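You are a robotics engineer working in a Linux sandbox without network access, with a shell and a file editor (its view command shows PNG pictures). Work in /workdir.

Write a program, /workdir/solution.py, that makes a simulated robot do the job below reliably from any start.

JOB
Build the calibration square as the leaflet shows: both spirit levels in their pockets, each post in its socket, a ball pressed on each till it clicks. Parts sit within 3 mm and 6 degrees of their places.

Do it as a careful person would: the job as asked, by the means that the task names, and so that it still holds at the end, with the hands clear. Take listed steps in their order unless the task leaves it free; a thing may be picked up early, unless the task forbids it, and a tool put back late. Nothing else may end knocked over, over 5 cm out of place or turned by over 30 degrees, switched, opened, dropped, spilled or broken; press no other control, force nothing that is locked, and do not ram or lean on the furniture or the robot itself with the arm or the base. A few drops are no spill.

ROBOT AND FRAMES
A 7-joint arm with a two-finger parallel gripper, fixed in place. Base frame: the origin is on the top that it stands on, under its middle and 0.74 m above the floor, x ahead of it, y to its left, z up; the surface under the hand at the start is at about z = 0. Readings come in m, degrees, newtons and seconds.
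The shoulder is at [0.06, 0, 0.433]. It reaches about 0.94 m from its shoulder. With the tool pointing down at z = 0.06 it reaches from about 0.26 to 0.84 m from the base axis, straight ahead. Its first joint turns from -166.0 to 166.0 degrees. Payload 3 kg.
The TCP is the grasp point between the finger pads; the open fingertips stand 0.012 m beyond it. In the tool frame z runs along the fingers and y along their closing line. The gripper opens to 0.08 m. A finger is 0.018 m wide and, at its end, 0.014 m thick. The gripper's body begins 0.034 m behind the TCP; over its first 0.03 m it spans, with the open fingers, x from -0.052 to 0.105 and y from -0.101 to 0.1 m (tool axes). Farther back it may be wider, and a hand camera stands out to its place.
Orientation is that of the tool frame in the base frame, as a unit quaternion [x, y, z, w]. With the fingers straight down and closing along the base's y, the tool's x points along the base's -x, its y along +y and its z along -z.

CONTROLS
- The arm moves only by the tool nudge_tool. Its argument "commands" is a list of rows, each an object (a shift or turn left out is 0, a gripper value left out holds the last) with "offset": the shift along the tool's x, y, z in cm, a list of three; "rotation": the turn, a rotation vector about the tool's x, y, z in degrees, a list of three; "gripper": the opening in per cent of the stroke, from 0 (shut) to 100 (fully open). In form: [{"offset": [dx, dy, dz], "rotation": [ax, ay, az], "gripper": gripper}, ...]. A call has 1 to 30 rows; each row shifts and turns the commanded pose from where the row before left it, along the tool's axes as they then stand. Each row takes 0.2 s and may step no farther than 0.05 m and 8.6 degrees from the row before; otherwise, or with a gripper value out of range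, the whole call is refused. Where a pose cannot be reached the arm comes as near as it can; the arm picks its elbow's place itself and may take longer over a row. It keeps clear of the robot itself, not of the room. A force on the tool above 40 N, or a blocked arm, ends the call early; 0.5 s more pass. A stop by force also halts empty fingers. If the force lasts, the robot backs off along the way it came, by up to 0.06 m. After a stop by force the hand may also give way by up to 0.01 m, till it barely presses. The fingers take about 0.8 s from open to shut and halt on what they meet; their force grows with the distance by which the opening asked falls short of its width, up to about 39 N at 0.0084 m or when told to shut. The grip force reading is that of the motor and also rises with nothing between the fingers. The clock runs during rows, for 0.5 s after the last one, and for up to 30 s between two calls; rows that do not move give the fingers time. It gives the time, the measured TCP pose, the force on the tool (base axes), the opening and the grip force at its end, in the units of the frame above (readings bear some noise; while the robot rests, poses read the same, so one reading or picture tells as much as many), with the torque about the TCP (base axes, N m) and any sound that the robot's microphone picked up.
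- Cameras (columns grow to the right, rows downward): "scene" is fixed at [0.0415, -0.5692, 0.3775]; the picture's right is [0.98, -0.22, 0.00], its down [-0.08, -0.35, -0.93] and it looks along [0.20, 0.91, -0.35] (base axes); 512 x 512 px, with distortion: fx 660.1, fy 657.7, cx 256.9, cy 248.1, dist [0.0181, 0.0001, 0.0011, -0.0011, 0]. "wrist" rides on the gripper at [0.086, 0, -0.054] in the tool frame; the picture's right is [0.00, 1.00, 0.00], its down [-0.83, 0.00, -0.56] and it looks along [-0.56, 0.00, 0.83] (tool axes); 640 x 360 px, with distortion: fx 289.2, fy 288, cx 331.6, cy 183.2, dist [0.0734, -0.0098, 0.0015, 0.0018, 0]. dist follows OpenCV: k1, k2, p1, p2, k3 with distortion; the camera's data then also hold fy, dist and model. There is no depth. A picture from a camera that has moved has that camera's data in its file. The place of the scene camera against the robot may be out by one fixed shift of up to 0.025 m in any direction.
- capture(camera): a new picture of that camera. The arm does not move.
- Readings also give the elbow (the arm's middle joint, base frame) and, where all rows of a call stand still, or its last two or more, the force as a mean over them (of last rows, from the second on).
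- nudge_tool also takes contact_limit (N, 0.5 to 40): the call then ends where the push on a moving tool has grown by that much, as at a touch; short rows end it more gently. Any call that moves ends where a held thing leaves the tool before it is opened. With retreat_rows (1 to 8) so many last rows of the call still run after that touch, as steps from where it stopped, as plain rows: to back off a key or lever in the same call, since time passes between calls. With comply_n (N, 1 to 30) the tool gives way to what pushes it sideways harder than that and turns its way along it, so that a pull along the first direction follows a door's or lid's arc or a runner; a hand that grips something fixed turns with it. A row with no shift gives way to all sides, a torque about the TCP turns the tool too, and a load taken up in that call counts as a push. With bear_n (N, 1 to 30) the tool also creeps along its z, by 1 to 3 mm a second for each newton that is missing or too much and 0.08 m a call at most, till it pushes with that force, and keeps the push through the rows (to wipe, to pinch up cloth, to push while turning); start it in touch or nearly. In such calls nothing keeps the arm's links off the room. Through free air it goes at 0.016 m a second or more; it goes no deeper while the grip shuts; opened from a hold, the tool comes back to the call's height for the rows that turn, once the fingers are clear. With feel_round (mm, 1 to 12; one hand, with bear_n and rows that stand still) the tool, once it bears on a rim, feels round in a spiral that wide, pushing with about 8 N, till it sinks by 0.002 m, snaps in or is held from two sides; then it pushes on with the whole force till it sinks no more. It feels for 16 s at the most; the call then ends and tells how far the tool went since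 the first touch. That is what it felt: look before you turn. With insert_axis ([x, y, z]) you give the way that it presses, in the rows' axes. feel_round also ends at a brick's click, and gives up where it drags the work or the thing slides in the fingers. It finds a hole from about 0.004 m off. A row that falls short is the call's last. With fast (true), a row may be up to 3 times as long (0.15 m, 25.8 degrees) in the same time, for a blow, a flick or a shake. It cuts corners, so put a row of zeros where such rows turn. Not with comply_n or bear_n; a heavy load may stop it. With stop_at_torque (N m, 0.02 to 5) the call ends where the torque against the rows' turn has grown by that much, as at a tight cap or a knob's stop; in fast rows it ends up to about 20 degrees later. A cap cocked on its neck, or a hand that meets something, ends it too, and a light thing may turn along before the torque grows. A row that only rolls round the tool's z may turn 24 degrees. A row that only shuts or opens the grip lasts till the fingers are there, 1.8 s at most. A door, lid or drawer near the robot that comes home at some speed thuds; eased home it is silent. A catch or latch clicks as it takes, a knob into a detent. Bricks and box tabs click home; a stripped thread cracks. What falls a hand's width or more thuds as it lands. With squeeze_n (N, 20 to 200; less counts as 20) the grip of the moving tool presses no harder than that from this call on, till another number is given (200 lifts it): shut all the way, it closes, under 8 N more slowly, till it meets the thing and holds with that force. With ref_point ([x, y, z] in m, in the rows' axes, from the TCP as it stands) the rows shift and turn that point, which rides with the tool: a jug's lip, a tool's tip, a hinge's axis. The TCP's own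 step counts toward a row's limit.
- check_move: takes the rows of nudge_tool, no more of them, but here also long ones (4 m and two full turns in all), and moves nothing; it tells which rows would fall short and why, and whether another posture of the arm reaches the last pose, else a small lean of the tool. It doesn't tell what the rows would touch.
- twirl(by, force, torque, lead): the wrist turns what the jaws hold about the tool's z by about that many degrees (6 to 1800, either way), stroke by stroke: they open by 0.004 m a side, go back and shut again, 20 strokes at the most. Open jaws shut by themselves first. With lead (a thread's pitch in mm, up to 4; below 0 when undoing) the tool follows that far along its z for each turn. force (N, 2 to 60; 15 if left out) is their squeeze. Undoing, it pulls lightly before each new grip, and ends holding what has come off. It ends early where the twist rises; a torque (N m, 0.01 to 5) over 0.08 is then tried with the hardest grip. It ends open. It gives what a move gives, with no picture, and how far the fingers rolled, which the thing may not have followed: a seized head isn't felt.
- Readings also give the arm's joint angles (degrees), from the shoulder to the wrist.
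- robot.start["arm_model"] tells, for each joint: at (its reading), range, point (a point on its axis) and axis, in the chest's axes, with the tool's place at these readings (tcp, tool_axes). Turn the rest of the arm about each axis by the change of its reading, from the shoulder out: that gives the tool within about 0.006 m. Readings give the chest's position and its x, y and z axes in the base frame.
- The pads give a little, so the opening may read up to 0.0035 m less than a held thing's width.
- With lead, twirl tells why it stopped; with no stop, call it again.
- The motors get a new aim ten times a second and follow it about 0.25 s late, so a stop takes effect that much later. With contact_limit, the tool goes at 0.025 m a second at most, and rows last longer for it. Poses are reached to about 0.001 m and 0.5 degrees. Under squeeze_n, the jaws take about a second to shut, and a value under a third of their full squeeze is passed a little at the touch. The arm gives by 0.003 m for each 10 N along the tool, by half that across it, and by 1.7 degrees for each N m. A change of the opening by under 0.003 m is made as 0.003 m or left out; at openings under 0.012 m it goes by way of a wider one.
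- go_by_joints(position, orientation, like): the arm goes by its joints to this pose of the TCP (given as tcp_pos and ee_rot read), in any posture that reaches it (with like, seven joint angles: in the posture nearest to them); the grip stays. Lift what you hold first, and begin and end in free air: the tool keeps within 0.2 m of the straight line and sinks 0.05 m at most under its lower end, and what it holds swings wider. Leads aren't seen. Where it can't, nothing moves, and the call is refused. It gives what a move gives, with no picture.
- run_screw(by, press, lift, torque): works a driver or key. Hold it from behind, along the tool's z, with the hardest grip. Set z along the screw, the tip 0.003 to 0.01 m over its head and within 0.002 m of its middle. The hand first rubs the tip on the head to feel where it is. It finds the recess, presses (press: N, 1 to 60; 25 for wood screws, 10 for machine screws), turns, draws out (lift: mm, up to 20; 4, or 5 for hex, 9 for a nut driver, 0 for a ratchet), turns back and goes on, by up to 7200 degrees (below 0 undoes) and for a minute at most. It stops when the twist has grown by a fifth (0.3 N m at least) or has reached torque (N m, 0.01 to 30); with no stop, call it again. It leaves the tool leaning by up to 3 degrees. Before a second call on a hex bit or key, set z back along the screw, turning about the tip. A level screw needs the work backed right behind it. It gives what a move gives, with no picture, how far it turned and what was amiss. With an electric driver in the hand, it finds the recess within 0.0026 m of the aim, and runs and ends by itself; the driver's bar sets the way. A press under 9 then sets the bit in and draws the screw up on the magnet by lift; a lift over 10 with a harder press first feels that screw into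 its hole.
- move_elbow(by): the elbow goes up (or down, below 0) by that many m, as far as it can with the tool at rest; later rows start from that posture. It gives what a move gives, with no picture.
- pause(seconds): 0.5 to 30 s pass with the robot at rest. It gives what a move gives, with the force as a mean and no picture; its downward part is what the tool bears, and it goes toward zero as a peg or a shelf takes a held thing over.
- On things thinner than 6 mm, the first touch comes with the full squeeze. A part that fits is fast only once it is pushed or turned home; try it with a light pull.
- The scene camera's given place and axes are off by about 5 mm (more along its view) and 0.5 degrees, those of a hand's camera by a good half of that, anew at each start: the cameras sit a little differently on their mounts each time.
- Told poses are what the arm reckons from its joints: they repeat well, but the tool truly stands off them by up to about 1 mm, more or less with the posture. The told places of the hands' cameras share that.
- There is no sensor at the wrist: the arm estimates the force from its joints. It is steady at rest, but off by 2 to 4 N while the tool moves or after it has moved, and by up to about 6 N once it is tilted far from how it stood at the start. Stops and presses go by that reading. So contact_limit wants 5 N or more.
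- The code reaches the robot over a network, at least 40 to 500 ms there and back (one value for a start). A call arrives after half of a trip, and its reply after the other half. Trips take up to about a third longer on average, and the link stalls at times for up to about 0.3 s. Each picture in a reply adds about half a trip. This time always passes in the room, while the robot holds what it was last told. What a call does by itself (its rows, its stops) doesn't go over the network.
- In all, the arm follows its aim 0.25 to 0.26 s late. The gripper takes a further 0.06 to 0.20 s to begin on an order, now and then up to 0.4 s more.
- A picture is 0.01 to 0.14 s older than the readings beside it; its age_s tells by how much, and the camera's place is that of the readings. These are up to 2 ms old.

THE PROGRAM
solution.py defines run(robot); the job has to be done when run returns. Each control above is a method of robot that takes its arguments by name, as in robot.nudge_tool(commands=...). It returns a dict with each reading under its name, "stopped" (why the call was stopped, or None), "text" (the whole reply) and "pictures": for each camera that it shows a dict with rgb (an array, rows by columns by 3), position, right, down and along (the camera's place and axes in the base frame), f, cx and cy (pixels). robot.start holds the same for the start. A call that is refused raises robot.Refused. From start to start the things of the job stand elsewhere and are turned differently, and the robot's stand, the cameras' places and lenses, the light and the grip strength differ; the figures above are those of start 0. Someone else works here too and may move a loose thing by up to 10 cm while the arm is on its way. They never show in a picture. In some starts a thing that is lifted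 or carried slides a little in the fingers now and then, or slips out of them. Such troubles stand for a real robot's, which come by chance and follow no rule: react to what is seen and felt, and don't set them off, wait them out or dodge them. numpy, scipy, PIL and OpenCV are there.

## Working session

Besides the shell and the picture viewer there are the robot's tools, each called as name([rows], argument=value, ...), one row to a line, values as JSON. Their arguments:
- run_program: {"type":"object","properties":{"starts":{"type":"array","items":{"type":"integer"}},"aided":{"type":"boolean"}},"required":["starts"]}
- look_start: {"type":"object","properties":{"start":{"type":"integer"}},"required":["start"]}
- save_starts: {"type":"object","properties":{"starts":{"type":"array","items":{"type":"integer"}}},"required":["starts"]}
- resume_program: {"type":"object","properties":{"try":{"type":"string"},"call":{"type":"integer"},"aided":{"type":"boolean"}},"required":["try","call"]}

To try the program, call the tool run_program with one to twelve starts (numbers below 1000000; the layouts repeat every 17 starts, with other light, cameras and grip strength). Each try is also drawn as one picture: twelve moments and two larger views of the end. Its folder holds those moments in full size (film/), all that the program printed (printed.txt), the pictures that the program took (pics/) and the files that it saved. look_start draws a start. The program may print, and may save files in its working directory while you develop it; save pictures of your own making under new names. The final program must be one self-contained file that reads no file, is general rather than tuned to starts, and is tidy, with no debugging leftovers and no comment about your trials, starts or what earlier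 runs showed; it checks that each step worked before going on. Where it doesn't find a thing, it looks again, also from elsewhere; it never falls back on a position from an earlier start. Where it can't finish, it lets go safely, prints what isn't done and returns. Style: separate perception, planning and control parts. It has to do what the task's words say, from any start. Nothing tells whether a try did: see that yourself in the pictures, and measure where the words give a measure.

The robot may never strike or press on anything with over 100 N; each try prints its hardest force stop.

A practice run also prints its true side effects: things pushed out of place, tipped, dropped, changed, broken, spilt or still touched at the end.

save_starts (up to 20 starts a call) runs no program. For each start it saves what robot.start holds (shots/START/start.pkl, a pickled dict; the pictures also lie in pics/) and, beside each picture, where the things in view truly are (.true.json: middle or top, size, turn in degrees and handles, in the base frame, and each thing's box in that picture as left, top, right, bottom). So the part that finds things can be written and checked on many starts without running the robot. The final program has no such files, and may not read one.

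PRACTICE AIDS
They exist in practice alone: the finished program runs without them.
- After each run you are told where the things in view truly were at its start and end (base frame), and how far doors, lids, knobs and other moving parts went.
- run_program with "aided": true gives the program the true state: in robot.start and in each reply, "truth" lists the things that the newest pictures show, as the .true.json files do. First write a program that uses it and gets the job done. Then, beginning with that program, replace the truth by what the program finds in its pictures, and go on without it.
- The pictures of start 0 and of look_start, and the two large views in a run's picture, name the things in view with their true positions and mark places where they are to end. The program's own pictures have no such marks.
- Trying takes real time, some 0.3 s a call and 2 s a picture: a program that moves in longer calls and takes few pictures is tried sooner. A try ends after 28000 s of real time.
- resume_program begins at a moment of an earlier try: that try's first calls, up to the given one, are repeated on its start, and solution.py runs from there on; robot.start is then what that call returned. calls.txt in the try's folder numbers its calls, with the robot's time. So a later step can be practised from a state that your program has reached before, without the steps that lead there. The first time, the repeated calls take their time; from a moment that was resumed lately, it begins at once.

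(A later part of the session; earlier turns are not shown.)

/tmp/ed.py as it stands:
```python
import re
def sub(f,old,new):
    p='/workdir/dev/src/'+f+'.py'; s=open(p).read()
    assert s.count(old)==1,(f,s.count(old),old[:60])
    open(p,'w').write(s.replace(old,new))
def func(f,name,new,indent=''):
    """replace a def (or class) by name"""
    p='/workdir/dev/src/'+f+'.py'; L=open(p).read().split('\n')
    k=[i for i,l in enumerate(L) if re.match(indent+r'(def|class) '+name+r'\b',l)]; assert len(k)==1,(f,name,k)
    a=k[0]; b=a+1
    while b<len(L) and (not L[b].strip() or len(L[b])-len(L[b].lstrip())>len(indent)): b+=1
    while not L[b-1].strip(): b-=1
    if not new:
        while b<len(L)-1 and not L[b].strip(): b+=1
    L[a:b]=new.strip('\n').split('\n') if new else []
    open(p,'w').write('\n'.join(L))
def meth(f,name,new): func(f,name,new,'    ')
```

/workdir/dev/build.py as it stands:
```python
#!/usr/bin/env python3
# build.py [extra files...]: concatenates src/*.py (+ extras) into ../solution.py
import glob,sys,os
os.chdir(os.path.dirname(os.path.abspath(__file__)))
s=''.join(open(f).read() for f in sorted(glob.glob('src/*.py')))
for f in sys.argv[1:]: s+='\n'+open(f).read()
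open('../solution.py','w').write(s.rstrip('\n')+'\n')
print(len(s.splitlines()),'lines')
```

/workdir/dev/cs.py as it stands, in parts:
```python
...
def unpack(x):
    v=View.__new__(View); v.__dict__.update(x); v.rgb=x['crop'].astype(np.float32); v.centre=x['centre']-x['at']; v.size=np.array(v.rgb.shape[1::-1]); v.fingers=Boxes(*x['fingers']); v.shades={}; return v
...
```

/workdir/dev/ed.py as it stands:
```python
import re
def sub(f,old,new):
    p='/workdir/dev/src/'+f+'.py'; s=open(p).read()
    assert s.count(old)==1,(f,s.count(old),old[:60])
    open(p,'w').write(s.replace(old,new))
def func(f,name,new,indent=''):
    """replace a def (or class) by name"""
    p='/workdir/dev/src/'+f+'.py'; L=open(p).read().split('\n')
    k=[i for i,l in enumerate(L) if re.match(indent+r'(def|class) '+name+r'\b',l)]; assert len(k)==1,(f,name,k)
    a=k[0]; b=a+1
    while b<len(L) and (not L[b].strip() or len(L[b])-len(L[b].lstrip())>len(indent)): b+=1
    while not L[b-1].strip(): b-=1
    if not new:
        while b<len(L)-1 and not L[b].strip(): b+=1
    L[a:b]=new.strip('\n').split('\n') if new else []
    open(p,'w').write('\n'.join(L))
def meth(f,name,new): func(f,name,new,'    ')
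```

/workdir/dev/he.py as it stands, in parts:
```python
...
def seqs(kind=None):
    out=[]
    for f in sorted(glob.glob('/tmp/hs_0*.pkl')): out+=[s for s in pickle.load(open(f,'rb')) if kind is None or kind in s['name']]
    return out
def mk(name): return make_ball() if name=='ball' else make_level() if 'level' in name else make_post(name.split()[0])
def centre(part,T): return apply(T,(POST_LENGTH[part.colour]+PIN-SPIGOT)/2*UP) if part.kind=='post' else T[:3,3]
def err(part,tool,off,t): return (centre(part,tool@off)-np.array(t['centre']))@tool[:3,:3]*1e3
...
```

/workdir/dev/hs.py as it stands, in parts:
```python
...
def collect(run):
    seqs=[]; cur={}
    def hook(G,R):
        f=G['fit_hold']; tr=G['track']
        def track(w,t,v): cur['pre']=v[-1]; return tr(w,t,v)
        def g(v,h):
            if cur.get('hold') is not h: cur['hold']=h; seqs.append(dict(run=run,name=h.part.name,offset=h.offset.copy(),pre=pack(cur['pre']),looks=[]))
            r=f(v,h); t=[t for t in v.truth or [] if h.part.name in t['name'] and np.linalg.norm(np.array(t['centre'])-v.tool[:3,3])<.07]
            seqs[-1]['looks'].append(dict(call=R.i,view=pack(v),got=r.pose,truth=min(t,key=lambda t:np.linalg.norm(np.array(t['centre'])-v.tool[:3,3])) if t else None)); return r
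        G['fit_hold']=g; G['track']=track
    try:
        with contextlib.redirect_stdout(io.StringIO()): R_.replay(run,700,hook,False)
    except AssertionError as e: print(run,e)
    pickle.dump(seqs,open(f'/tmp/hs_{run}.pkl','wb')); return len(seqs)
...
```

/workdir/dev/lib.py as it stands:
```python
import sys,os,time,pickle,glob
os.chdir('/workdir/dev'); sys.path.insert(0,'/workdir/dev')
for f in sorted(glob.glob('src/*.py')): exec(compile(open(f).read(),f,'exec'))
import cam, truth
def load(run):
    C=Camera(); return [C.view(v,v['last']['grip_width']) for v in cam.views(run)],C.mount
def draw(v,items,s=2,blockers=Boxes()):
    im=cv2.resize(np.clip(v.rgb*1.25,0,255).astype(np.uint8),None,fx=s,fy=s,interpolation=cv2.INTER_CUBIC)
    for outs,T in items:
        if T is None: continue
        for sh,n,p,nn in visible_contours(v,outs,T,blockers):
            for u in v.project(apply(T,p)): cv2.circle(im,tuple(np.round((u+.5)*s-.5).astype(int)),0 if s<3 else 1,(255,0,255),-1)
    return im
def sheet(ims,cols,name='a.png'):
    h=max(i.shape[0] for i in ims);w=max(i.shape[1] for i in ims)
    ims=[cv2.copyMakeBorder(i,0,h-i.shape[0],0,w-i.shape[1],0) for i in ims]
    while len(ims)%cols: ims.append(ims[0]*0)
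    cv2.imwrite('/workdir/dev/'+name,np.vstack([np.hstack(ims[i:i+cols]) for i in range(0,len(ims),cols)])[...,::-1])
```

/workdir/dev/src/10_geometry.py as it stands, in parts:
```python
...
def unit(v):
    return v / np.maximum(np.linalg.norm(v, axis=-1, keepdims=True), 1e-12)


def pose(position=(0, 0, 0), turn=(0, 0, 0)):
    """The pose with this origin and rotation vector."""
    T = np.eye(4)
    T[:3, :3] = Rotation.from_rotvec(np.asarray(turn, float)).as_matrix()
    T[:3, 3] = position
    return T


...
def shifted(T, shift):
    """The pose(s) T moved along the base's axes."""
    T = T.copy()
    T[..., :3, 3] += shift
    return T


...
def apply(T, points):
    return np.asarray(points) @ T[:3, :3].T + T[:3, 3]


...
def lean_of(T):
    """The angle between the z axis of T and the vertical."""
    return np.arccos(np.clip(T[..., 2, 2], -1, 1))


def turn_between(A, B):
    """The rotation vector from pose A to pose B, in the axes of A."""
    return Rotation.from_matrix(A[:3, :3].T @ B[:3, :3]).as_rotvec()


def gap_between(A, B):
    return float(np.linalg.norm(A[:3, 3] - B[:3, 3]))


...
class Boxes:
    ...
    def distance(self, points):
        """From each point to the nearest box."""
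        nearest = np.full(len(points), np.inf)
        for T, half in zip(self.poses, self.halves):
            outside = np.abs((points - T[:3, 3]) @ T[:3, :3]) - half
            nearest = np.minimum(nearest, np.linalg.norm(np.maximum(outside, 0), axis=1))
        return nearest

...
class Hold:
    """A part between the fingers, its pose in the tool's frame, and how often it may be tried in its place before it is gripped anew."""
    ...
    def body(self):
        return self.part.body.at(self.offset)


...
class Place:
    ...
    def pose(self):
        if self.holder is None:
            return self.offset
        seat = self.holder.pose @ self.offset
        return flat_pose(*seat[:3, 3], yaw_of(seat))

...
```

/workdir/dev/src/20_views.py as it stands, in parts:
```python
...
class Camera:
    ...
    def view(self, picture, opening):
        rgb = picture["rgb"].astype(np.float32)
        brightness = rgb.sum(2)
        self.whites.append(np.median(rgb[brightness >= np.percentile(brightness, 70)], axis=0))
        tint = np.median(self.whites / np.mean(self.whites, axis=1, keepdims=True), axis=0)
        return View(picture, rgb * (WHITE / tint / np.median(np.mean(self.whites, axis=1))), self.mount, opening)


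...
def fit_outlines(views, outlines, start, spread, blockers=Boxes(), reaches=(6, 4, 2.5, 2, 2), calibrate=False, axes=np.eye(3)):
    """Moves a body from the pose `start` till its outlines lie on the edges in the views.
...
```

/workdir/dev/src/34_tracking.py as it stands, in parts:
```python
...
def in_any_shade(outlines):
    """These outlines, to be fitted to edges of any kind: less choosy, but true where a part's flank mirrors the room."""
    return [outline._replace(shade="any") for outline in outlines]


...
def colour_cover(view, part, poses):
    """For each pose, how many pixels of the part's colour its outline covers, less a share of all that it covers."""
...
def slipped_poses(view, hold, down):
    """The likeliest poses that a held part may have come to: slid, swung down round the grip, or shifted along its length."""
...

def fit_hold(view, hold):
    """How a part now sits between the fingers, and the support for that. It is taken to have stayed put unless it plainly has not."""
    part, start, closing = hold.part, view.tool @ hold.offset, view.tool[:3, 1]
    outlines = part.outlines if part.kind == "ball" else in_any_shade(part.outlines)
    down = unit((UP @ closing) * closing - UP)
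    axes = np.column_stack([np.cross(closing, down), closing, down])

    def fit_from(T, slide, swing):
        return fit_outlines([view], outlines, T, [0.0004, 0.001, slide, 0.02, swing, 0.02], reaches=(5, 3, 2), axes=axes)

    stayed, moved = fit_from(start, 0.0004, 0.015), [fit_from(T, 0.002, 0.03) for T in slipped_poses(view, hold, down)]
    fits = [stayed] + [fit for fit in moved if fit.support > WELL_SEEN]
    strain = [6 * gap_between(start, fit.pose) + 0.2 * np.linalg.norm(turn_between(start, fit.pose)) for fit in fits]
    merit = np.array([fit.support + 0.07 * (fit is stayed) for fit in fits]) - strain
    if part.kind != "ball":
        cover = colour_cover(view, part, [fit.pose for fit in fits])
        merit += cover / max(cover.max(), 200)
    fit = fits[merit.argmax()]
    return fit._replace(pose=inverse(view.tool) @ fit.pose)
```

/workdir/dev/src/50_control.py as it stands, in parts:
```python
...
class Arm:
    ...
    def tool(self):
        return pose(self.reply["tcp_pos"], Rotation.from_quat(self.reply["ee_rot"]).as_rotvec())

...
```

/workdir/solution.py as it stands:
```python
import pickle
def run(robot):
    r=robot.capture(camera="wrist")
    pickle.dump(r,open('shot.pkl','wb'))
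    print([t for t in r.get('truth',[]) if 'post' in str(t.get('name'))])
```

```bash
cd /workdir/runs; ls /tmp/hs_0* | sed 's/.*hs_//; s/.pkl//' | tr '\n' ' '; echo; R=$(grep -lE "post (slipped|does not|did not|is no)" 02[2-9]*/printed.txt | cut -d/ -f1); N=""; for r in $R; do [ -f /tmp/hs_$r.pkl ] || N="$N $r"; done; echo $N; cd ../dev; sed -i 's/R_.replay(run,700/R_.replay(run,1100/' hs.py; OMP_NUM_THREADS=1 timeout 3000 python hs.py $N
```

```text
020_start0 020_start15 020_start2 020_start35 020_start37 020_start38 020_start40 020_start5 021_start35 021_start40 021_start41 021_start42 021_start43 021_start44 021_start45 021_start5 022_start46 022_start47 022_start48 022_start49 022_start50 022_start51 022_start52 022_start53 023_start16 023_start2 023_start35 023_start38 023_start42 023_start43 023_start44 023_start5 
024_start35 024_start42 024_start5 024_start58 025_start59 025_start60 026_start64 027_start80 027_start82 027_start85 028_start68 028_start91 029_start206 029_start208 029_start210
Still running in the background as job /tmp/bash_jobs.1000/4c975eb7ff1a (pid 16930).
```

```bash
tail -8 /tmp/bash_jobs.1000/4c975eb7ff1a/stderr; tail -3 /tmp/bash_jobs.1000/4c975eb7ff1a/stdout | cut -c1-300; ls /tmp/hs_02[4-9]* | sed 's/.*hs_//; s/.pkl//' | tr '\n' ' '
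```

```text
    print(Pool(2,maxtasksperchild=1).map(collect,sys.argv[1:],1))
          ~~~~~~~~~~~~~~~~~~~~~~~~~~~~~~^^^^^^^^^^^^^^^^^^^^^^^^
    return self._map_async(func, iterable, mapstar, chunksize).get()
           ~~~~~~~~~~~~~~~~~~~~~~~~~~~~~~~~~~~~~~~~~~~~~~~~~~~~~~~^^
    raise self._value
TypeError: 'NoneType' object is not subscriptable
020_start0 020_start15 020_start2 020_start35 020_start37 020_start38 020_start40 020_start5 021_start35 021_start40 021_start41 021_start42 021_start43 021_start44 021_start45 021_start5 022_start46 022_start47 022_start48 022_start49 022_start50 022_start51 022_start52 022_start53 023_start16 023_
024_start35 024_start42 024_start5 024_start58 025_start59 025_start60 026_start64 027_start80 027_start82 027_start85 028_start68 028_start91 029_start206 029_start208 029_start210
024_start42 024_start5 024_start58 025_start59 025_start60 026_start64 027_start80 027_start82 027_start85 028_start68 028_start91 029_start206 029_start208 029_start210 
```

```bash
cd /workdir/dev; cat > he6.py <<'E'
# sequential run over post sequences; prints those with a lean error, and the end-on angle
from he import *
from multiprocessing import Pool
if len(sys.argv)>1: exec(open(sys.argv[1]).read())
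def endon(v,part,off):
    T=v.tool@off; top=apply(T,POST_LENGTH[part.colour]/2*UP); return np.degrees(np.arccos(abs(unit(v.eye-top)@T[:3,2])))
def one(s):
    part=mk(s['name']); h=Hold(part,s['offset']); out=[]
    for l in s['looks']:
        v=unpack(l['view']); f=fit_hold(v,h); h.offset=f.pose if f.support>.3 else h.offset
        t=l['truth']; T=v.tool@h.offset
        out.append((l['call'],np.degrees(np.linalg.norm(turn_between(s['offset'],h.offset))),gap_between(s['offset'],h.offset)*1e3,(min(np.degrees(lean_of(T)),180-np.degrees(lean_of(T)))-min(t['tilt'],180-t['tilt'])) if t else np.nan,np.linalg.norm(err(part,v.tool,h.offset,t)) if t else np.nan,f.support,endon(v,part,h.offset)))
    return s['run'],s['name'],out,endon(v,part,s['offset'])
if __name__=='__main__':
    R=Pool(2).map(one,seqs('post')); print(len(R))
    for run,name,out,e0 in R:
        o=np.array(out)
        if (np.abs(o[:,3])>2.5).any() or (o[:,4]>5.5).any() or e0<14 or (o[:,1]>4).any():
            print(run,name[:3],int(o[0,0]),'endon %.0f'%e0,' | '.join('t%.0f d%.0f LE%.0f E%.0f s%.2f'%tuple(x[1:6]) for x in o[[0,-1]]))
E
OMP_NUM_THREADS=1 timeout 570 python he6.py
```

```text
225
020_start35 gre 573 endon 50 t42 d37 LE-1 E2 s0.96 | t42 d38 LE-0 E1 s0.88
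020_start37 red 91 endon 7 t1 d1 LE1 E2 s0.97 | t0 d1 LE-1 E1 s0.94
020_start5 gre 225 endon 31 t1 d0 LE-0 E1 s0.98 | t7 d6 LE-0 E1 s0.84
020_start5 gre 437 endon 55 t0 d0 LE-0 E1 s0.88 | t9 d7 LE-8 E2 s0.68
020_start5 gre 555 endon 37 t0 d0 LE-0 E1 s0.93 | t4 d3 LE-1 E1 s0.85
023_start42 yel 180 endon 10 t1 d1 LE-0 E1 s0.93 | t1 d1 LE-0 E1 s0.95
023_start42 yel 258 endon 10 t0 d0 LE-0 E2 s1.00 | t0 d0 LE-0 E2 s1.00
023_start5 yel 243 endon 60 t1 d1 LE1 E4 s0.87 | t4 d12 LE4 E7 s0.80
023_start5 yel 371 endon 44 t1 d1 LE1 E11 s0.93 | t2 d1 LE-0 E11 s0.98
024_start58 blu 231 endon 12 t0 d1 LE-0 E3 s0.98 | t0 d2 LE1 E1 s0.97
025_start59 blu 199 endon 29 t1 d1 LE1 E11 s0.98 | t1 d1 LE-1 E11 s0.92
025_start59 blu 443 endon 6 t0 d0 LE-0 E1 s1.00 | t1 d1 LE-3 E3 s0.88
027_start80 yel 179 endon 7 t0 d1 LE-1 E2 s0.98 | t0 d1 LE1 E1 s0.85
028_start91 yel 165 endon 53 t1 d1 LE-0 E2 s0.96 | t1 d7 LE-1 E23 s0.87
029_start208 yel 202 endon 12 t12 d15 LEnan Enan s0.77 | t13 d16 LEnan Enan s1.00
029_start208 yel 249 endon 12 t0 d0 LEnan Enan s1.00 | t0 d0 LEnan Enan s1.00
029_start208 yel 274 endon 12 t0 d1 LEnan Enan s0.96 | t0 d1 LEnan Enan s0.86
```

```bash
cd /workdir/dev; cat > he7.py <<'E'
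from he import *
ims=[]
for a in sys.argv[1:]:
    run,c=a.split(':'); s=[s for s in pickle.load(open(f'/tmp/hs_{run}.pkl','rb')) if s['looks'][0]['call']==int(c)][0]
    part=mk(s['name']); h=Hold(part,s['offset']); l=s['looks'][0]; v=unpack(l['view']); start=v.tool@h.offset; closing=v.tool[:3,1]
    outlines=in_any_shade(part.outlines); down=unit((UP@closing)*closing-UP); axes=np.column_stack([np.cross(closing,down),closing,down])
    ff=lambda T,slide,swing: fit_outlines([v],outlines,T,[0.0004,0.001,slide,0.02,swing,0.02],reaches=(5,3,2),axes=axes)
    fits=[ff(start,.0004,.015)]+[ff(T,.002,.03) for T in slipped_poses(v,h,down)]
    cov=colour_cover(v,part,[f.pose for f in fits])
    print(a,l['truth'] and err(part,v.tool,h.offset,l['truth']).round(1),l['truth'] and l['truth']['tilt'])
    for f,c in zip(fits,cov): print('  sup %.2f seen %.2f cover %.0f d %.1f turn %.1f'%(f.support,f.seen,c,1e3*gap_between(start,f.pose),np.degrees(np.linalg.norm(turn_between(start,f.pose)))))
    ims+=[draw(unpack(s['pre']),[(part.outlines,unpack(s['pre']).tool@h.offset)],3)[400:,700:1300],draw(v,[(part.outlines,fits[0].pose)],3)[400:,700:1300]]
sheet(ims,4)
E
OMP_NUM_THREADS=1 python he7.py 029_start208:202 025_start59:199 023_start5:371 028_start91:165
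```

```text
029_start208:202 None None
  sup 0.55 seen 0.63 cover 706 d 0.5 turn 0.6
  sup 0.51 seen 0.85 cover 776 d 11.1 turn 8.9
  sup 0.49 seen 0.78 cover 727 d 8.1 turn 6.1
  sup 0.56 seen 0.89 cover 703 d 24.5 turn 23.2
  sup 0.77 seen 1.00 cover 744 d 15.2 turn 12.3
  sup 0.64 seen 1.00 cover 761 d 27.5 turn 23.0
  sup 0.68 seen 1.00 cover 770 d 24.7 turn 20.4
025_start59:199 [-6.6  1.6  8.7] 1
  sup 0.98 seen 0.47 cover 3999 d 1.1 turn 0.7
  sup 0.93 seen 0.48 cover 3994 d 1.3 turn 0.8
  sup 0.95 seen 0.47 cover 3984 d 1.1 turn 0.9
  sup 0.77 seen 0.58 cover 3864 d 2.2 turn 0.9
  sup 0.64 seen 0.66 cover 3582 d 3.4 turn 1.6
  sup 0.61 seen 0.70 cover 3278 d 6.5 turn 1.0
  sup 0.59 seen 0.71 cover 3168 d 7.5 turn 1.0
023_start5:371 [-8.2  0.1  7.8] 1
  sup 0.93 seen 0.43 cover 4299 d 0.6 turn 1.5
  sup 0.94 seen 0.44 cover 4304 d 0.7 turn 1.5
  sup 0.93 seen 0.43 cover 4304 d 0.6 turn 1.5
  sup 0.93 seen 0.43 cover 4304 d 0.6 turn 1.5
  sup 0.72 seen 0.48 cover 4300 d 5.2 turn 1.9
  sup 0.63 seen 0.59 cover 4052 d 8.6 turn 2.1
  sup 0.66 seen 0.58 cover 4045 d 9.0 turn 1.8
028_start91:165 [-0.   1.1 -0.3] 1
  sup 0.96 seen 0.76 cover 4145 d 1.0 turn 0.6
  sup 0.96 seen 0.76 cover 4145 d 0.9 turn 0.8
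  sup 0.89 seen 0.84 cover 4036 d 2.0 turn 2.0
  sup 0.85 seen 0.85 cover 3945 d 2.7 turn 2.9
  sup 0.73 seen 0.81 cover 3822 d 4.9 turn 0.5
  sup 0.64 seen 0.83 cover 3492 d 8.6 turn 0.3
  sup 0.65 seen 0.85 cover 3353 d 10.2 turn 0.5
```

View /workdir/dev/a.png

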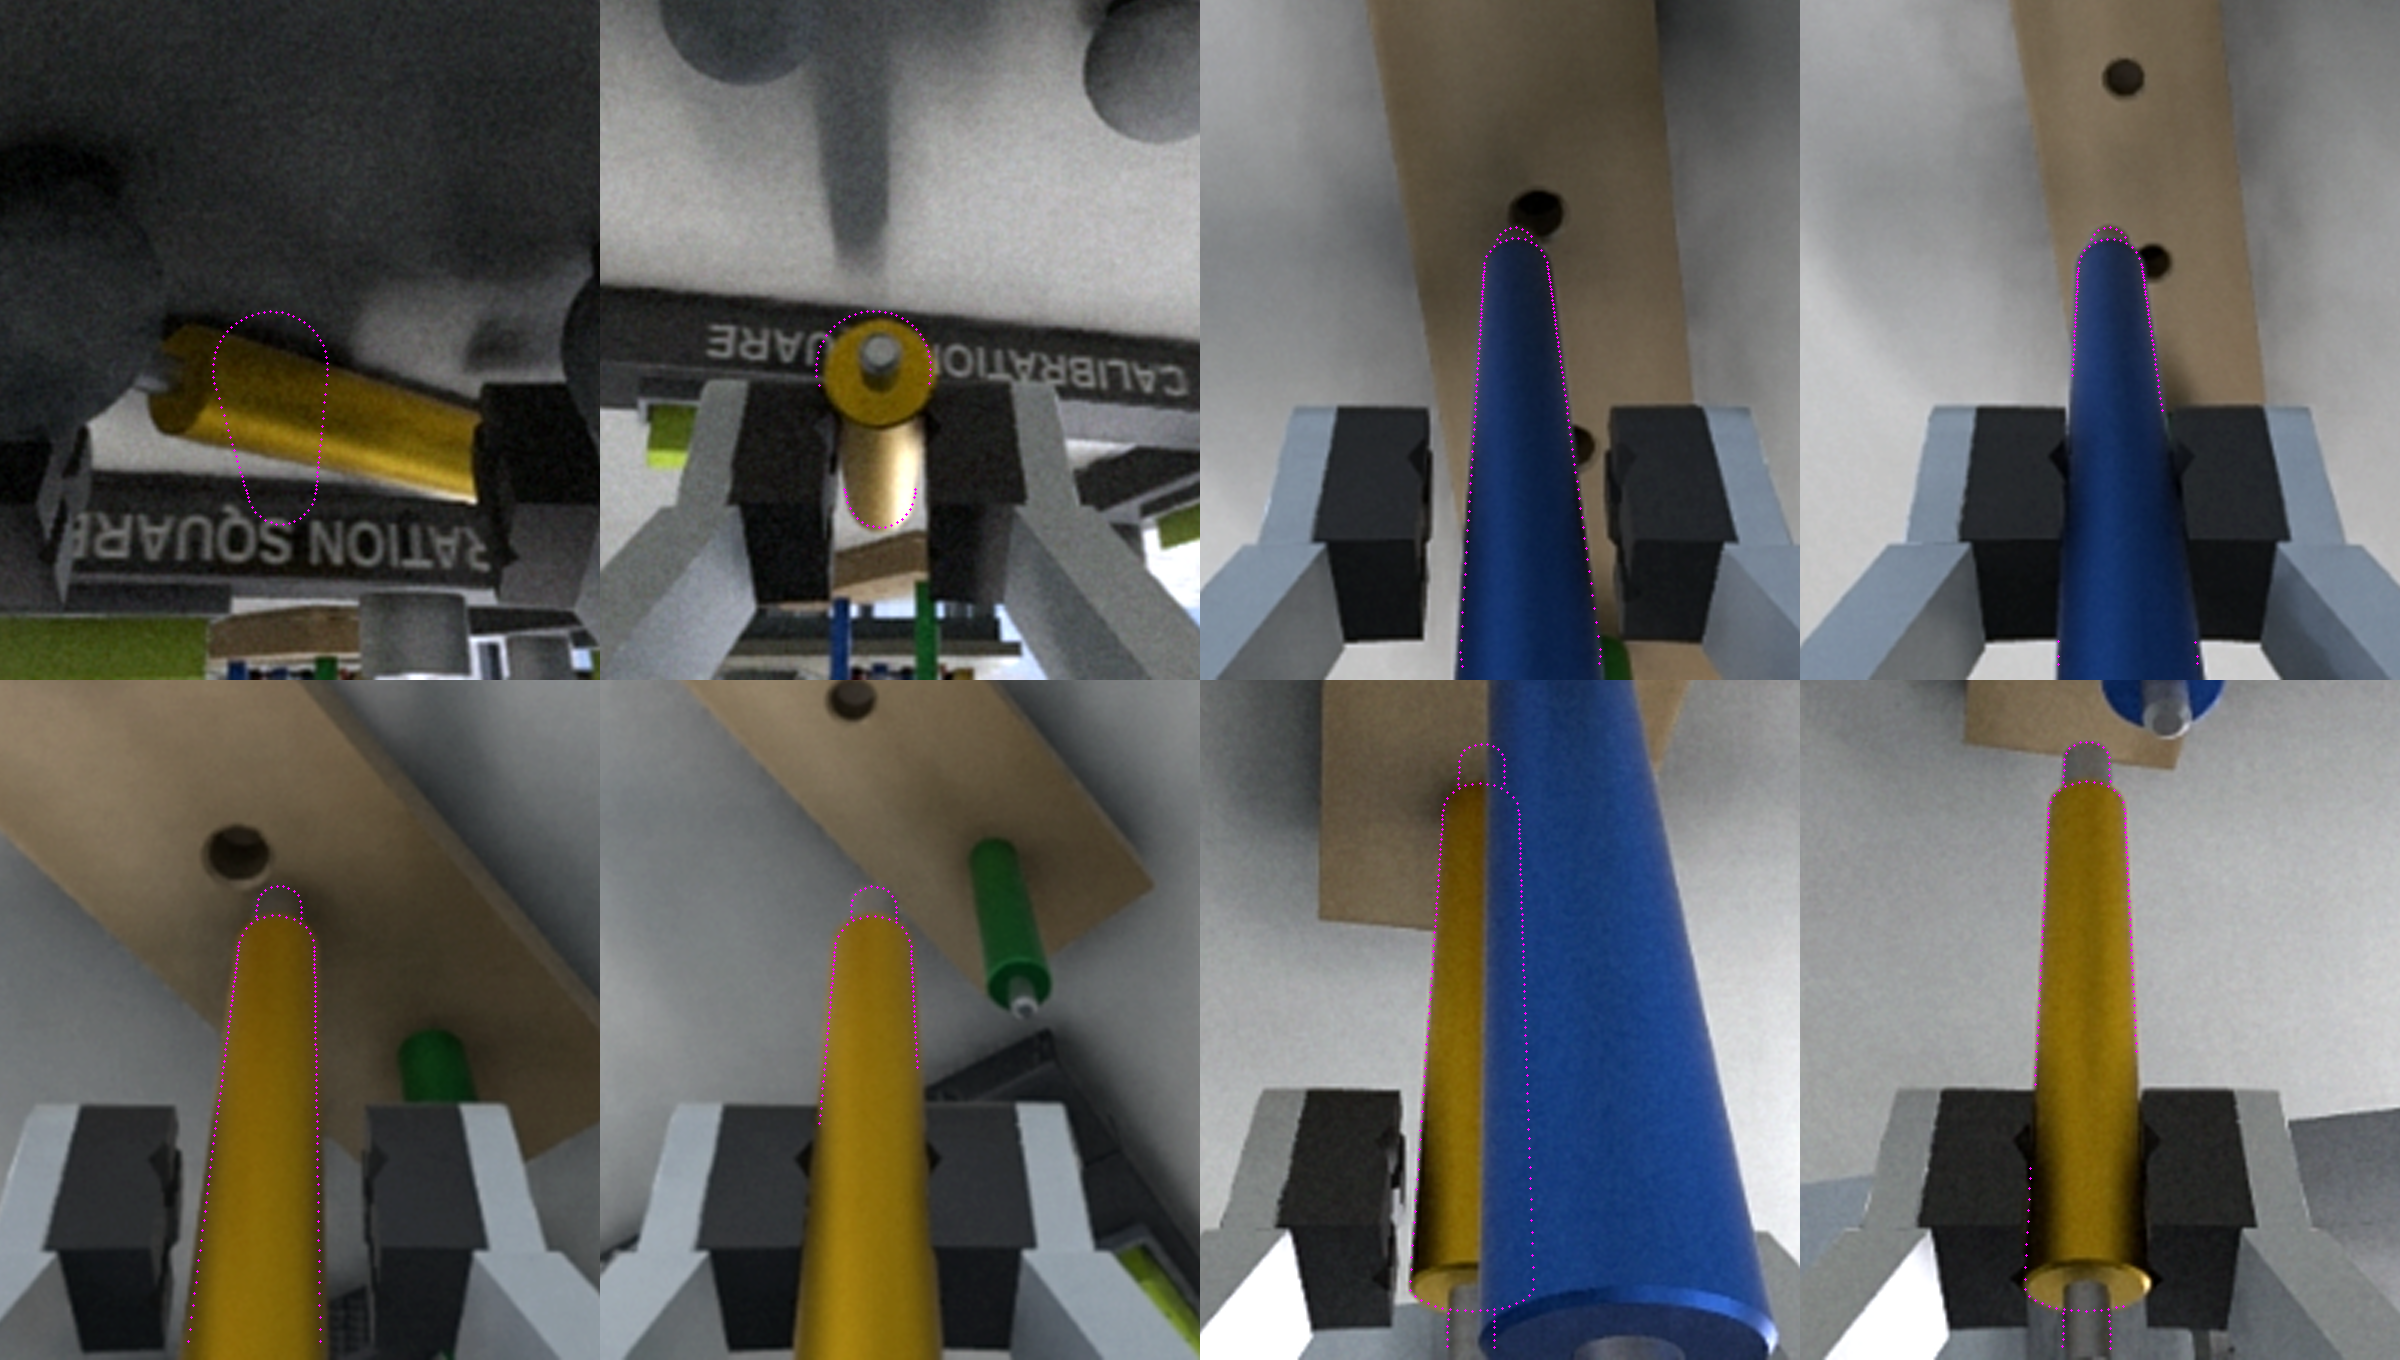

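```bash
cd /workdir/dev; python - <<'E'
from ed import *
func('34_tracking','slipped_poses','''
def slipped_poses(view, hold, down):
    """The likeliest poses that a held part may have come to: slid, swung down round the grip, or shifted along its length."""
    part, start, grip, closing = hold.part, view.tool @ hold.offset, view.tool[:3, 3], view.tool[:3, 1]
    if part.kind == "ball":
        return [shifted(start, drop * down) for drop in np.arange(-0.006, 0.007, 0.003)]

    def likeliest(poses, count):
        poses = [T for T in poses if part.body.at(T).distance(grip[None])[0] < FINGERTIP]
        return [poses[k] for k in np.argsort(-colour_cover(view, part, poses))[:count]]

    shifts, swings, length = [], [start], start[:3, 0 if part.kind == "level" else 2]
    if abs(length @ down) < 0.9 and abs(length @ closing) < 0.5:
        middle = apply(start, part.body.poses[0, :3, 3])
        pivot = middle + (grip - middle) @ length * length
        axis = np.copysign(1, np.cross(middle - pivot, down) @ closing) * closing
        swings = [pose(pivot, angle * axis) @ shifted(start, -pivot) for angle in np.radians(np.arange(0, 49, 3))]
        shifts = [shifted(start, shift * length) for shift in np.arange(-0.012, 0.013, 0.002)]
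    return likeliest(shifts, 4) + likeliest([shifted(T, drop * down) for T in swings for drop in np.arange(0, 0.022, 0.002)], 6)
''')
E
OMP_NUM_THREADS=1 python he7.py 029_start208:202;  OMP_NUM_THREADS=1 timeout 570 python he6.py
```

```text
029_start208:202 None None
  sup 0.55 seen 0.63 cover 706 d 0.5 turn 0.6
  sup 0.70 seen 0.66 cover 690 d 2.4 turn 0.8
  sup 0.63 seen 0.63 cover 695 d 0.9 turn 1.0
  sup 0.58 seen 0.65 cover 678 d 4.3 turn 0.6
  sup 0.88 seen 0.65 cover 718 d 2.2 turn 1.2
  sup 0.51 seen 0.85 cover 776 d 11.1 turn 8.9
  sup 0.49 seen 0.78 cover 727 d 8.1 turn 6.1
  sup 0.56 seen 0.89 cover 703 d 24.5 turn 23.2
  sup 0.77 seen 1.00 cover 744 d 15.2 turn 12.3
  sup 0.64 seen 1.00 cover 761 d 27.5 turn 23.0
  sup 0.68 seen 1.00 cover 770 d 24.7 turn 20.4
225
020_start35 gre 573 endon 50 t42 d37 LE-1 E2 s0.96 | t42 d38 LE-0 E1 s0.88
020_start37 red 91 endon 7 t1 d1 LE1 E2 s0.97 | t0 d1 LE-1 E1 s0.94
020_start5 gre 225 endon 31 t1 d0 LE-0 E1 s0.98 | t7 d6 LE-0 E1 s0.84
020_start5 gre 437 endon 55 t0 d0 LE-0 E1 s0.88 | t9 d7 LE-8 E2 s0.68
020_start5 gre 555 endon 37 t0 d0 LE-0 E1 s0.93 | t4 d3 LE-1 E1 s0.85
023_start42 yel 180 endon 10 t1 d1 LE-0 E1 s0.93 | t1 d1 LE-0 E1 s0.95
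023_start42 yel 258 endon 10 t0 d0 LE-0 E2 s1.00 | t0 d0 LE-0 E2 s1.00
023_start5 yel 243 endon 60 t1 d1 LE1 E4 s0.87 | t4 d12 LE4 E7 s0.80
023_start5 yel 371 endon 44 t1 d1 LE1 E11 s0.93 | t2 d1 LE-0 E11 s0.98
024_start58 blu 231 endon 12 t0 d1 LE-0 E3 s0.98 | t0 d2 LE1 E1 s0.97
025_start59 blu 199 endon 29 t1 d1 LE1 E11 s0.98 | t1 d1 LE-1 E11 s0.92
025_start59 blu 443 endon 6 t0 d0 LE-0 E1 s1.00 | t1 d1 LE-3 E3 s0.88
027_start80 yel 179 endon 7 t0 d1 LE-1 E2 s0.98 | t0 d1 LE1 E1 s0.85
028_start91 yel 165 endon 53 t1 d1 LE-0 E2 s0.96 | t1 d7 LE-1 E23 s0.87
029_start208 yel 202 endon 12 t1 d2 LEnan Enan s0.88 | t1 d13 LEnan Enan s1.00
029_start208 yel 249 endon 12 t0 d0 LEnan Enan s1.00 | t0 d0 LEnan Enan s1.00
029_start208 yel 274 endon 12 t0 d1 LEnan Enan s0.96 | t0 d1 LEnan Enan s0.86
```

```bash
cd /workdir/dev; cat > he8.py <<'E'
from he import *
ims=[]
for a in sys.argv[1:]:
  run,c=a.split(':'); s=[s for s in pickle.load(open(f'/tmp/hs_{run}.pkl','rb')) if s['looks'][0]['call']==int(c)][0]
  part=mk(s['name']); h=Hold(part,s['offset'])
  for l in s['looks']:
    v=unpack(l['view']); start=v.tool@h.offset; closing=v.tool[:3,1]
    outlines=in_any_shade(part.outlines); down=unit((UP@closing)*closing-UP); axes=np.column_stack([np.cross(closing,down),closing,down])
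    ff=lambda T,slide,swing: fit_outlines([v],outlines,T,[0.0004,0.001,slide,0.02,swing,0.02],reaches=(5,3,2),axes=axes)
    fits=[ff(start,.0004,.015)]+[ff(T,.002,.03) for T in slipped_poses(v,h,down)]
    cov=colour_cover(v,part,[f.pose for f in fits])
    print(l['call'],' | '.join('%.2f c%.0f d%.1f t%.0f'%(f.support,c,1e3*gap_between(start,f.pose),np.degrees(np.linalg.norm(turn_between(start,f.pose)))) for f,c in zip(fits,cov)))
    f=fit_hold(v,h); print('   ->',((f.pose-h.offset)[:3,3]*1e3).round(1)); h.offset=f.pose
    ims+=[draw(v,[(part.outlines,v.tool@h.offset)],3)[600:,800:1200]]
sheet(ims,4)
E
OMP_NUM_THREADS=1 python he8.py 029_start208:202
```

```text
202 0.55 c706 d0.5 t1 | 0.70 c690 d2.4 t1 | 0.63 c695 d0.9 t1 | 0.58 c678 d4.3 t1 | 0.88 c718 d2.2 t1 | 0.51 c776 d11.1 t9 | 0.49 c727 d8.1 t6 | 0.56 c703 d24.5 t23 | 0.77 c744 d15.2 t12 | 0.64 c761 d27.5 t23 | 0.68 c770 d24.7 t20
   -> [-2.2 -0.3 -0. ]
219 0.64 c699 d0.2 t0 | 0.69 c705 d2.4 t0 | 0.69 c700 d3.9 t0 | 0.66 c697 d5.1 t0 | 0.57 c686 d6.5 t0 | 0.47 c685 d8.9 t1 | 0.72 c669 d11.5 t1
   -> [-0.1  0.1  0.1]
222 0.57 c648 d0.5 t1 | 0.63 c647 d1.8 t1 | 0.70 c652 d3.4 t1 | 0.67 c649 d4.8 t1 | 0.70 c637 d6.2 t1 | 0.72 c622 d9.3 t1 | 0.82 c615 d11.4 t1
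   -> [-8.5  0.9  7.5]
224 1.00 c664 d0.4 t1 | 1.00 c660 d0.7 t1 | 0.97 c649 d2.3 t0 | 0.95 c638 d4.0 t0 | 0.92 c628 d5.7 t0
   -> [ 0.2 -0.3  0.3]
```

View /workdir/dev/a.png

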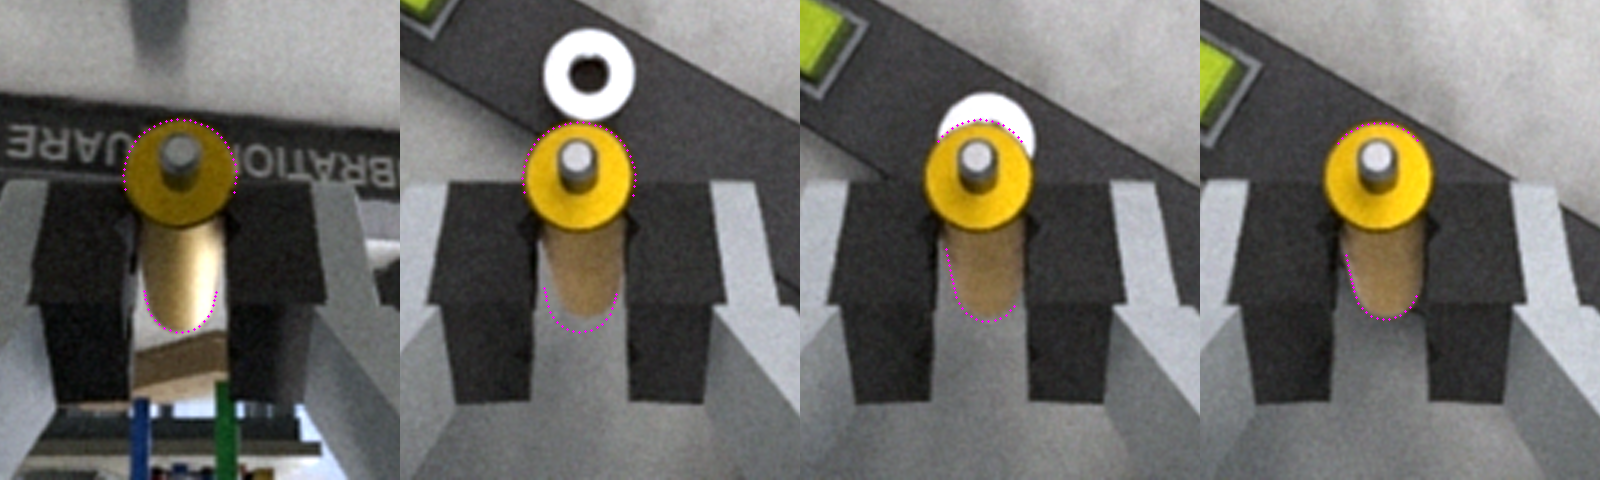

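```bash
cd /workdir/dev; python - <<'E'
from ed import *
func('34_tracking','slipped_poses','''
def slipped_poses(view, hold, down):
    """The likeliest poses that a held part may have come to: swung round the grip, shifted along its length, or slid down."""
    part, start, grip, closing = hold.part, view.tool @ hold.offset, view.tool[:3, 3], view.tool[:3, 1]
    if part.kind == "ball":
        return [shifted(start, drop * down) for drop in np.arange(-0.006, 0.007, 0.003)]
    length, middle = start[:3, 0 if part.kind == "level" else 2], apply(start, part.body.poses[0, :3, 3])
    pivot = middle + (grip - middle) @ length * length
    axis = np.copysign(1, np.cross(middle - pivot, down) @ closing) * closing

    def swung(degrees):
        return [pose(pivot, angle * axis) @ shifted(start, -pivot) for angle in np.radians(degrees)]

    def likeliest(poses, count):
        poses = [T for T in poses if part.body.at(T).distance(grip[None])[0] < FINGERTIP]
        return [poses[k] for k in np.argsort(-colour_cover(view, part, poses))[:count]]

    sticks_out = abs(length @ down) < 0.9 and abs(length @ closing) < 0.5
    shifts = [shifted(start, shift * length) for shift in np.arange(-0.012, 0.013, 0.002) if sticks_out]
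    slides = [shifted(T, drop * down) for T in swung(range(0, 49, 3) if sticks_out else [0]) for drop in np.arange(0, 0.022, 0.002)]
    return swung([-3, 3]) + likeliest(shifts, 4) + likeliest(slides, 6)
''')
E
OMP_NUM_THREADS=1 python he8.py 029_start208:202;  OMP_NUM_THREADS=1 timeout 570 python he6.py
```

```text
202 0.55 c706 d0.5 t1 | 0.61 c659 d1.9 t2 | 0.77 c746 d2.0 t3 | 0.70 c690 d2.4 t1 | 0.63 c695 d0.9 t1 | 0.58 c678 d4.3 t1 | 0.88 c718 d2.2 t1 | 0.51 c776 d11.1 t9 | 0.49 c727 d8.1 t6 | 0.56 c703 d24.5 t23 | 0.77 c744 d15.2 t12 | 0.64 c761 d27.5 t23 | 0.68 c770 d24.7 t20
   -> [-2.2 -0.3 -0. ]
219 0.64 c699 d0.2 t0 | 0.63 c674 d3.4 t3 | 0.81 c723 d3.5 t3 | 0.69 c705 d2.4 t0 | 0.69 c700 d3.9 t0 | 0.66 c697 d5.1 t0 | 0.57 c686 d6.5 t0 | 0.47 c685 d8.9 t1 | 0.72 c669 d11.5 t1
   -> [-0.1  1.4  3.2]
222 0.85 c664 d0.3 t0 | 0.76 c635 d3.3 t3 | 0.85 c699 d3.8 t2 | 0.94 c666 d1.3 t1 | 0.94 c663 d2.6 t1 | 0.93 c658 d3.7 t1 | 1.00 c648 d5.2 t1 | 0.97 c643 d6.9 t1 | 0.95 c636 d8.6 t1
   -> [-4.3  0.1  2.9]
224 1.00 c683 d0.6 t0 | 0.87 c669 d3.3 t3 | 0.72 c715 d3.5 t3 | 1.00 c684 d0.9 t0 | 1.00 c681 d1.1 t0 | 1.00 c667 d2.6 t0 | 1.00 c659 d4.3 t1 | 1.00 c647 d6.0 t1 | 0.97 c630 d7.7 t1
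   -> [-0.1 -0.5 -0.2]
225
020_start35 gre 573 endon 50 t42 d37 LE-1 E2 s0.96 | t42 d38 LE-0 E1 s0.88
020_start37 red 91 endon 7 t1 d1 LE1 E2 s0.97 | t0 d1 LE-1 E1 s0.94
020_start5 gre 225 endon 31 t1 d0 LE-0 E1 s0.98 | t7 d6 LE-0 E1 s0.84
020_start5 gre 437 endon 55 t0 d0 LE-0 E1 s0.88 | t9 d7 LE-8 E2 s0.68
020_start5 gre 555 endon 37 t0 d0 LE-0 E1 s0.93 | t4 d3 LE-1 E1 s0.85
023_start42 yel 180 endon 10 t1 d1 LE-0 E1 s0.93 | t1 d1 LE-0 E1 s0.95
023_start42 yel 258 endon 10 t0 d0 LE-0 E2 s1.00 | t0 d0 LE-0 E2 s1.00
023_start5 yel 371 endon 44 t1 d1 LE1 E11 s0.93 | t2 d1 LE-0 E11 s0.98
024_start58 blu 231 endon 12 t0 d1 LE-0 E3 s0.98 | t0 d2 LE1 E1 s0.97
025_start59 blu 199 endon 29 t1 d1 LE1 E11 s0.98 | t1 d1 LE-1 E11 s0.92
025_start59 blu 443 endon 6 t0 d0 LE-0 E1 s1.00 | t6 d9 LE2 E2 s0.98
027_start80 yel 179 endon 7 t0 d1 LE-1 E2 s0.98 | t0 d1 LE1 E1 s0.85
028_start91 yel 165 endon 53 t1 d1 LE-0 E2 s0.96 | t1 d7 LE-1 E23 s0.87
029_start208 yel 202 endon 12 t1 d2 LEnan Enan s0.88 | t1 d9 LEnan Enan s1.00
029_start208 yel 249 endon 12 t0 d0 LEnan Enan s1.00 | t0 d0 LEnan Enan s1.00
029_start208 yel 274 endon 12 t0 d1 LEnan Enan s0.96 | t0 d1 LEnan Enan s0.86
```

```bash
cd /workdir/dev; cat > he9.py <<'E'
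from he import *
s=[s for s in pickle.load(open('/tmp/hs_029_start208.pkl','rb')) if s['looks'][0]['call']==202][0]
part=mk(s['name']); h=Hold(part,s['offset'])
L=pickle.load(open('/workdir/runs/029_start208/log.pkl','rb')); r=L[225][2]; tool=pose(r['tcp_pos'],Rotation.from_quat(r['ee_rot']).as_rotvec())
for l in s['looks']:
    h.offset=fit_hold(unpack(l['view']),h).pose; T=tool@h.offset
    print((centre(part,T)*1e3).round(1),np.degrees(lean_of(T)).round(1))
E
OMP_NUM_THREADS=1 python he9.py; cat > he10.py <<'E'
# levels: errors of the sequential estimate
from he import *
from multiprocessing import Pool
def one(s):
    part=mk(s['name']); h=Hold(part,s['offset']); out=[]
    for l in s['looks']:
        v=unpack(l['view']); f=fit_hold(v,h); h.offset=f.pose if f.support>.3 else h.offset
        t=l['truth']; T=v.tool@h.offset
        out.append((l['call'],np.degrees(np.linalg.norm(turn_between(s['offset'],h.offset))),gap_between(s['offset'],h.offset)*1e3,(np.degrees(lean_of(T))-t['tilt']) if t else np.nan,np.linalg.norm(err(part,v.tool,h.offset,t)) if t else np.nan,f.support))
    return s['run'],s['name'],out
if __name__=='__main__':
    R=Pool(2).map(one,seqs('level')); print(len(R))
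    for run,name,out in R:
        o=np.array(out)
        if (np.abs(o[:,3])>3).any() or (o[:,4]>5.5).any() or (o[:,1]>4).any():
            print(run,name[:3],int(o[0,0]),' | '.join('t%.0f d%.0f LE%.0f E%.0f s%.2f'%tuple(x[1:6]) for x in o[[0,-1]]))
E
OMP_NUM_THREADS=1 timeout 500 python he10.py
```

```text
[439.5 321.1  67.8] 13.7
[438.1 321.5  66. ] 11.4
[438.  321.5  60.7] 12.3
[438.3 321.2  60.7] 12.2
126
020_start0 spi 104 t0 d1 LE-0 E1 s0.99 | t4 d1 LE3 E2 s0.97
020_start2 spi 280 t2 d2 LE88 E3 s0.98 | t2 d2 LE88 E3 s0.98
022_start50 spi 77 t5 d1 LE38 E3 s0.98 | t9 d3 LE-42 E2 s0.91
023_start42 spi 70 t1 d0 LE1 E2 s1.00 | t5 d1 LE6 E1 s0.92
027_start82 spi 73 t1 d0 LE1 E1 s1.00 | t6 d1 LE4 E1 s0.90
027_start85 spi 95 t2 d5 LE1 E5 s0.85 | t2 d4 LE-8 E2 s1.00
028_start91 spi 37 t0 d1 LE1 E4 s0.94 | t5 d2 LE4 E1 s0.99
```

```bash
cd /workdir/dev; python - <<'E'
import re
s=open('/workdir/runs/029_start208/solution.py').read()
open('old_slip.py','w').write(s[s.index('def slipped_poses'):s.index('def fit_hold')])
t=open('he10.py').read().replace("from multiprocessing import Pool","from multiprocessing import Pool\nimport lib\nif len(sys.argv)>1: exec(open(sys.argv[1]).read(),lib.__dict__)")
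open('he10.py','w').write(t)
E
OMP_NUM_THREADS=1 timeout 500 python he10.py old_slip.py
```

```text
126
020_start2 spi 280 t2 d2 LE88 E3 s0.98 | t2 d2 LE88 E3 s0.98
020_start40 spi 82 t1 d6 LE0 E2 s1.00 | t4 d5 LE4 E1 s0.95
022_start50 spi 77 t2 d2 LE35 E3 s0.97 | t7 d4 LE-40 E2 s0.92
023_start42 spi 70 t1 d0 LE1 E2 s1.00 | t5 d1 LE6 E1 s0.92
027_start82 spi 73 t1 d0 LE1 E1 s1.00 | t5 d1 LE3 E1 s0.86
027_start85 spi 95 t2 d5 LE1 E5 s0.85 | t2 d4 LE-8 E2 s1.00
028_start91 spi 37 t0 d1 LE1 E4 s0.94 | t5 d2 LE4 E1 s0.99
```

```bash
cd /workdir/dev; python build.py logwrap.py
```

```text
2329 lines
```

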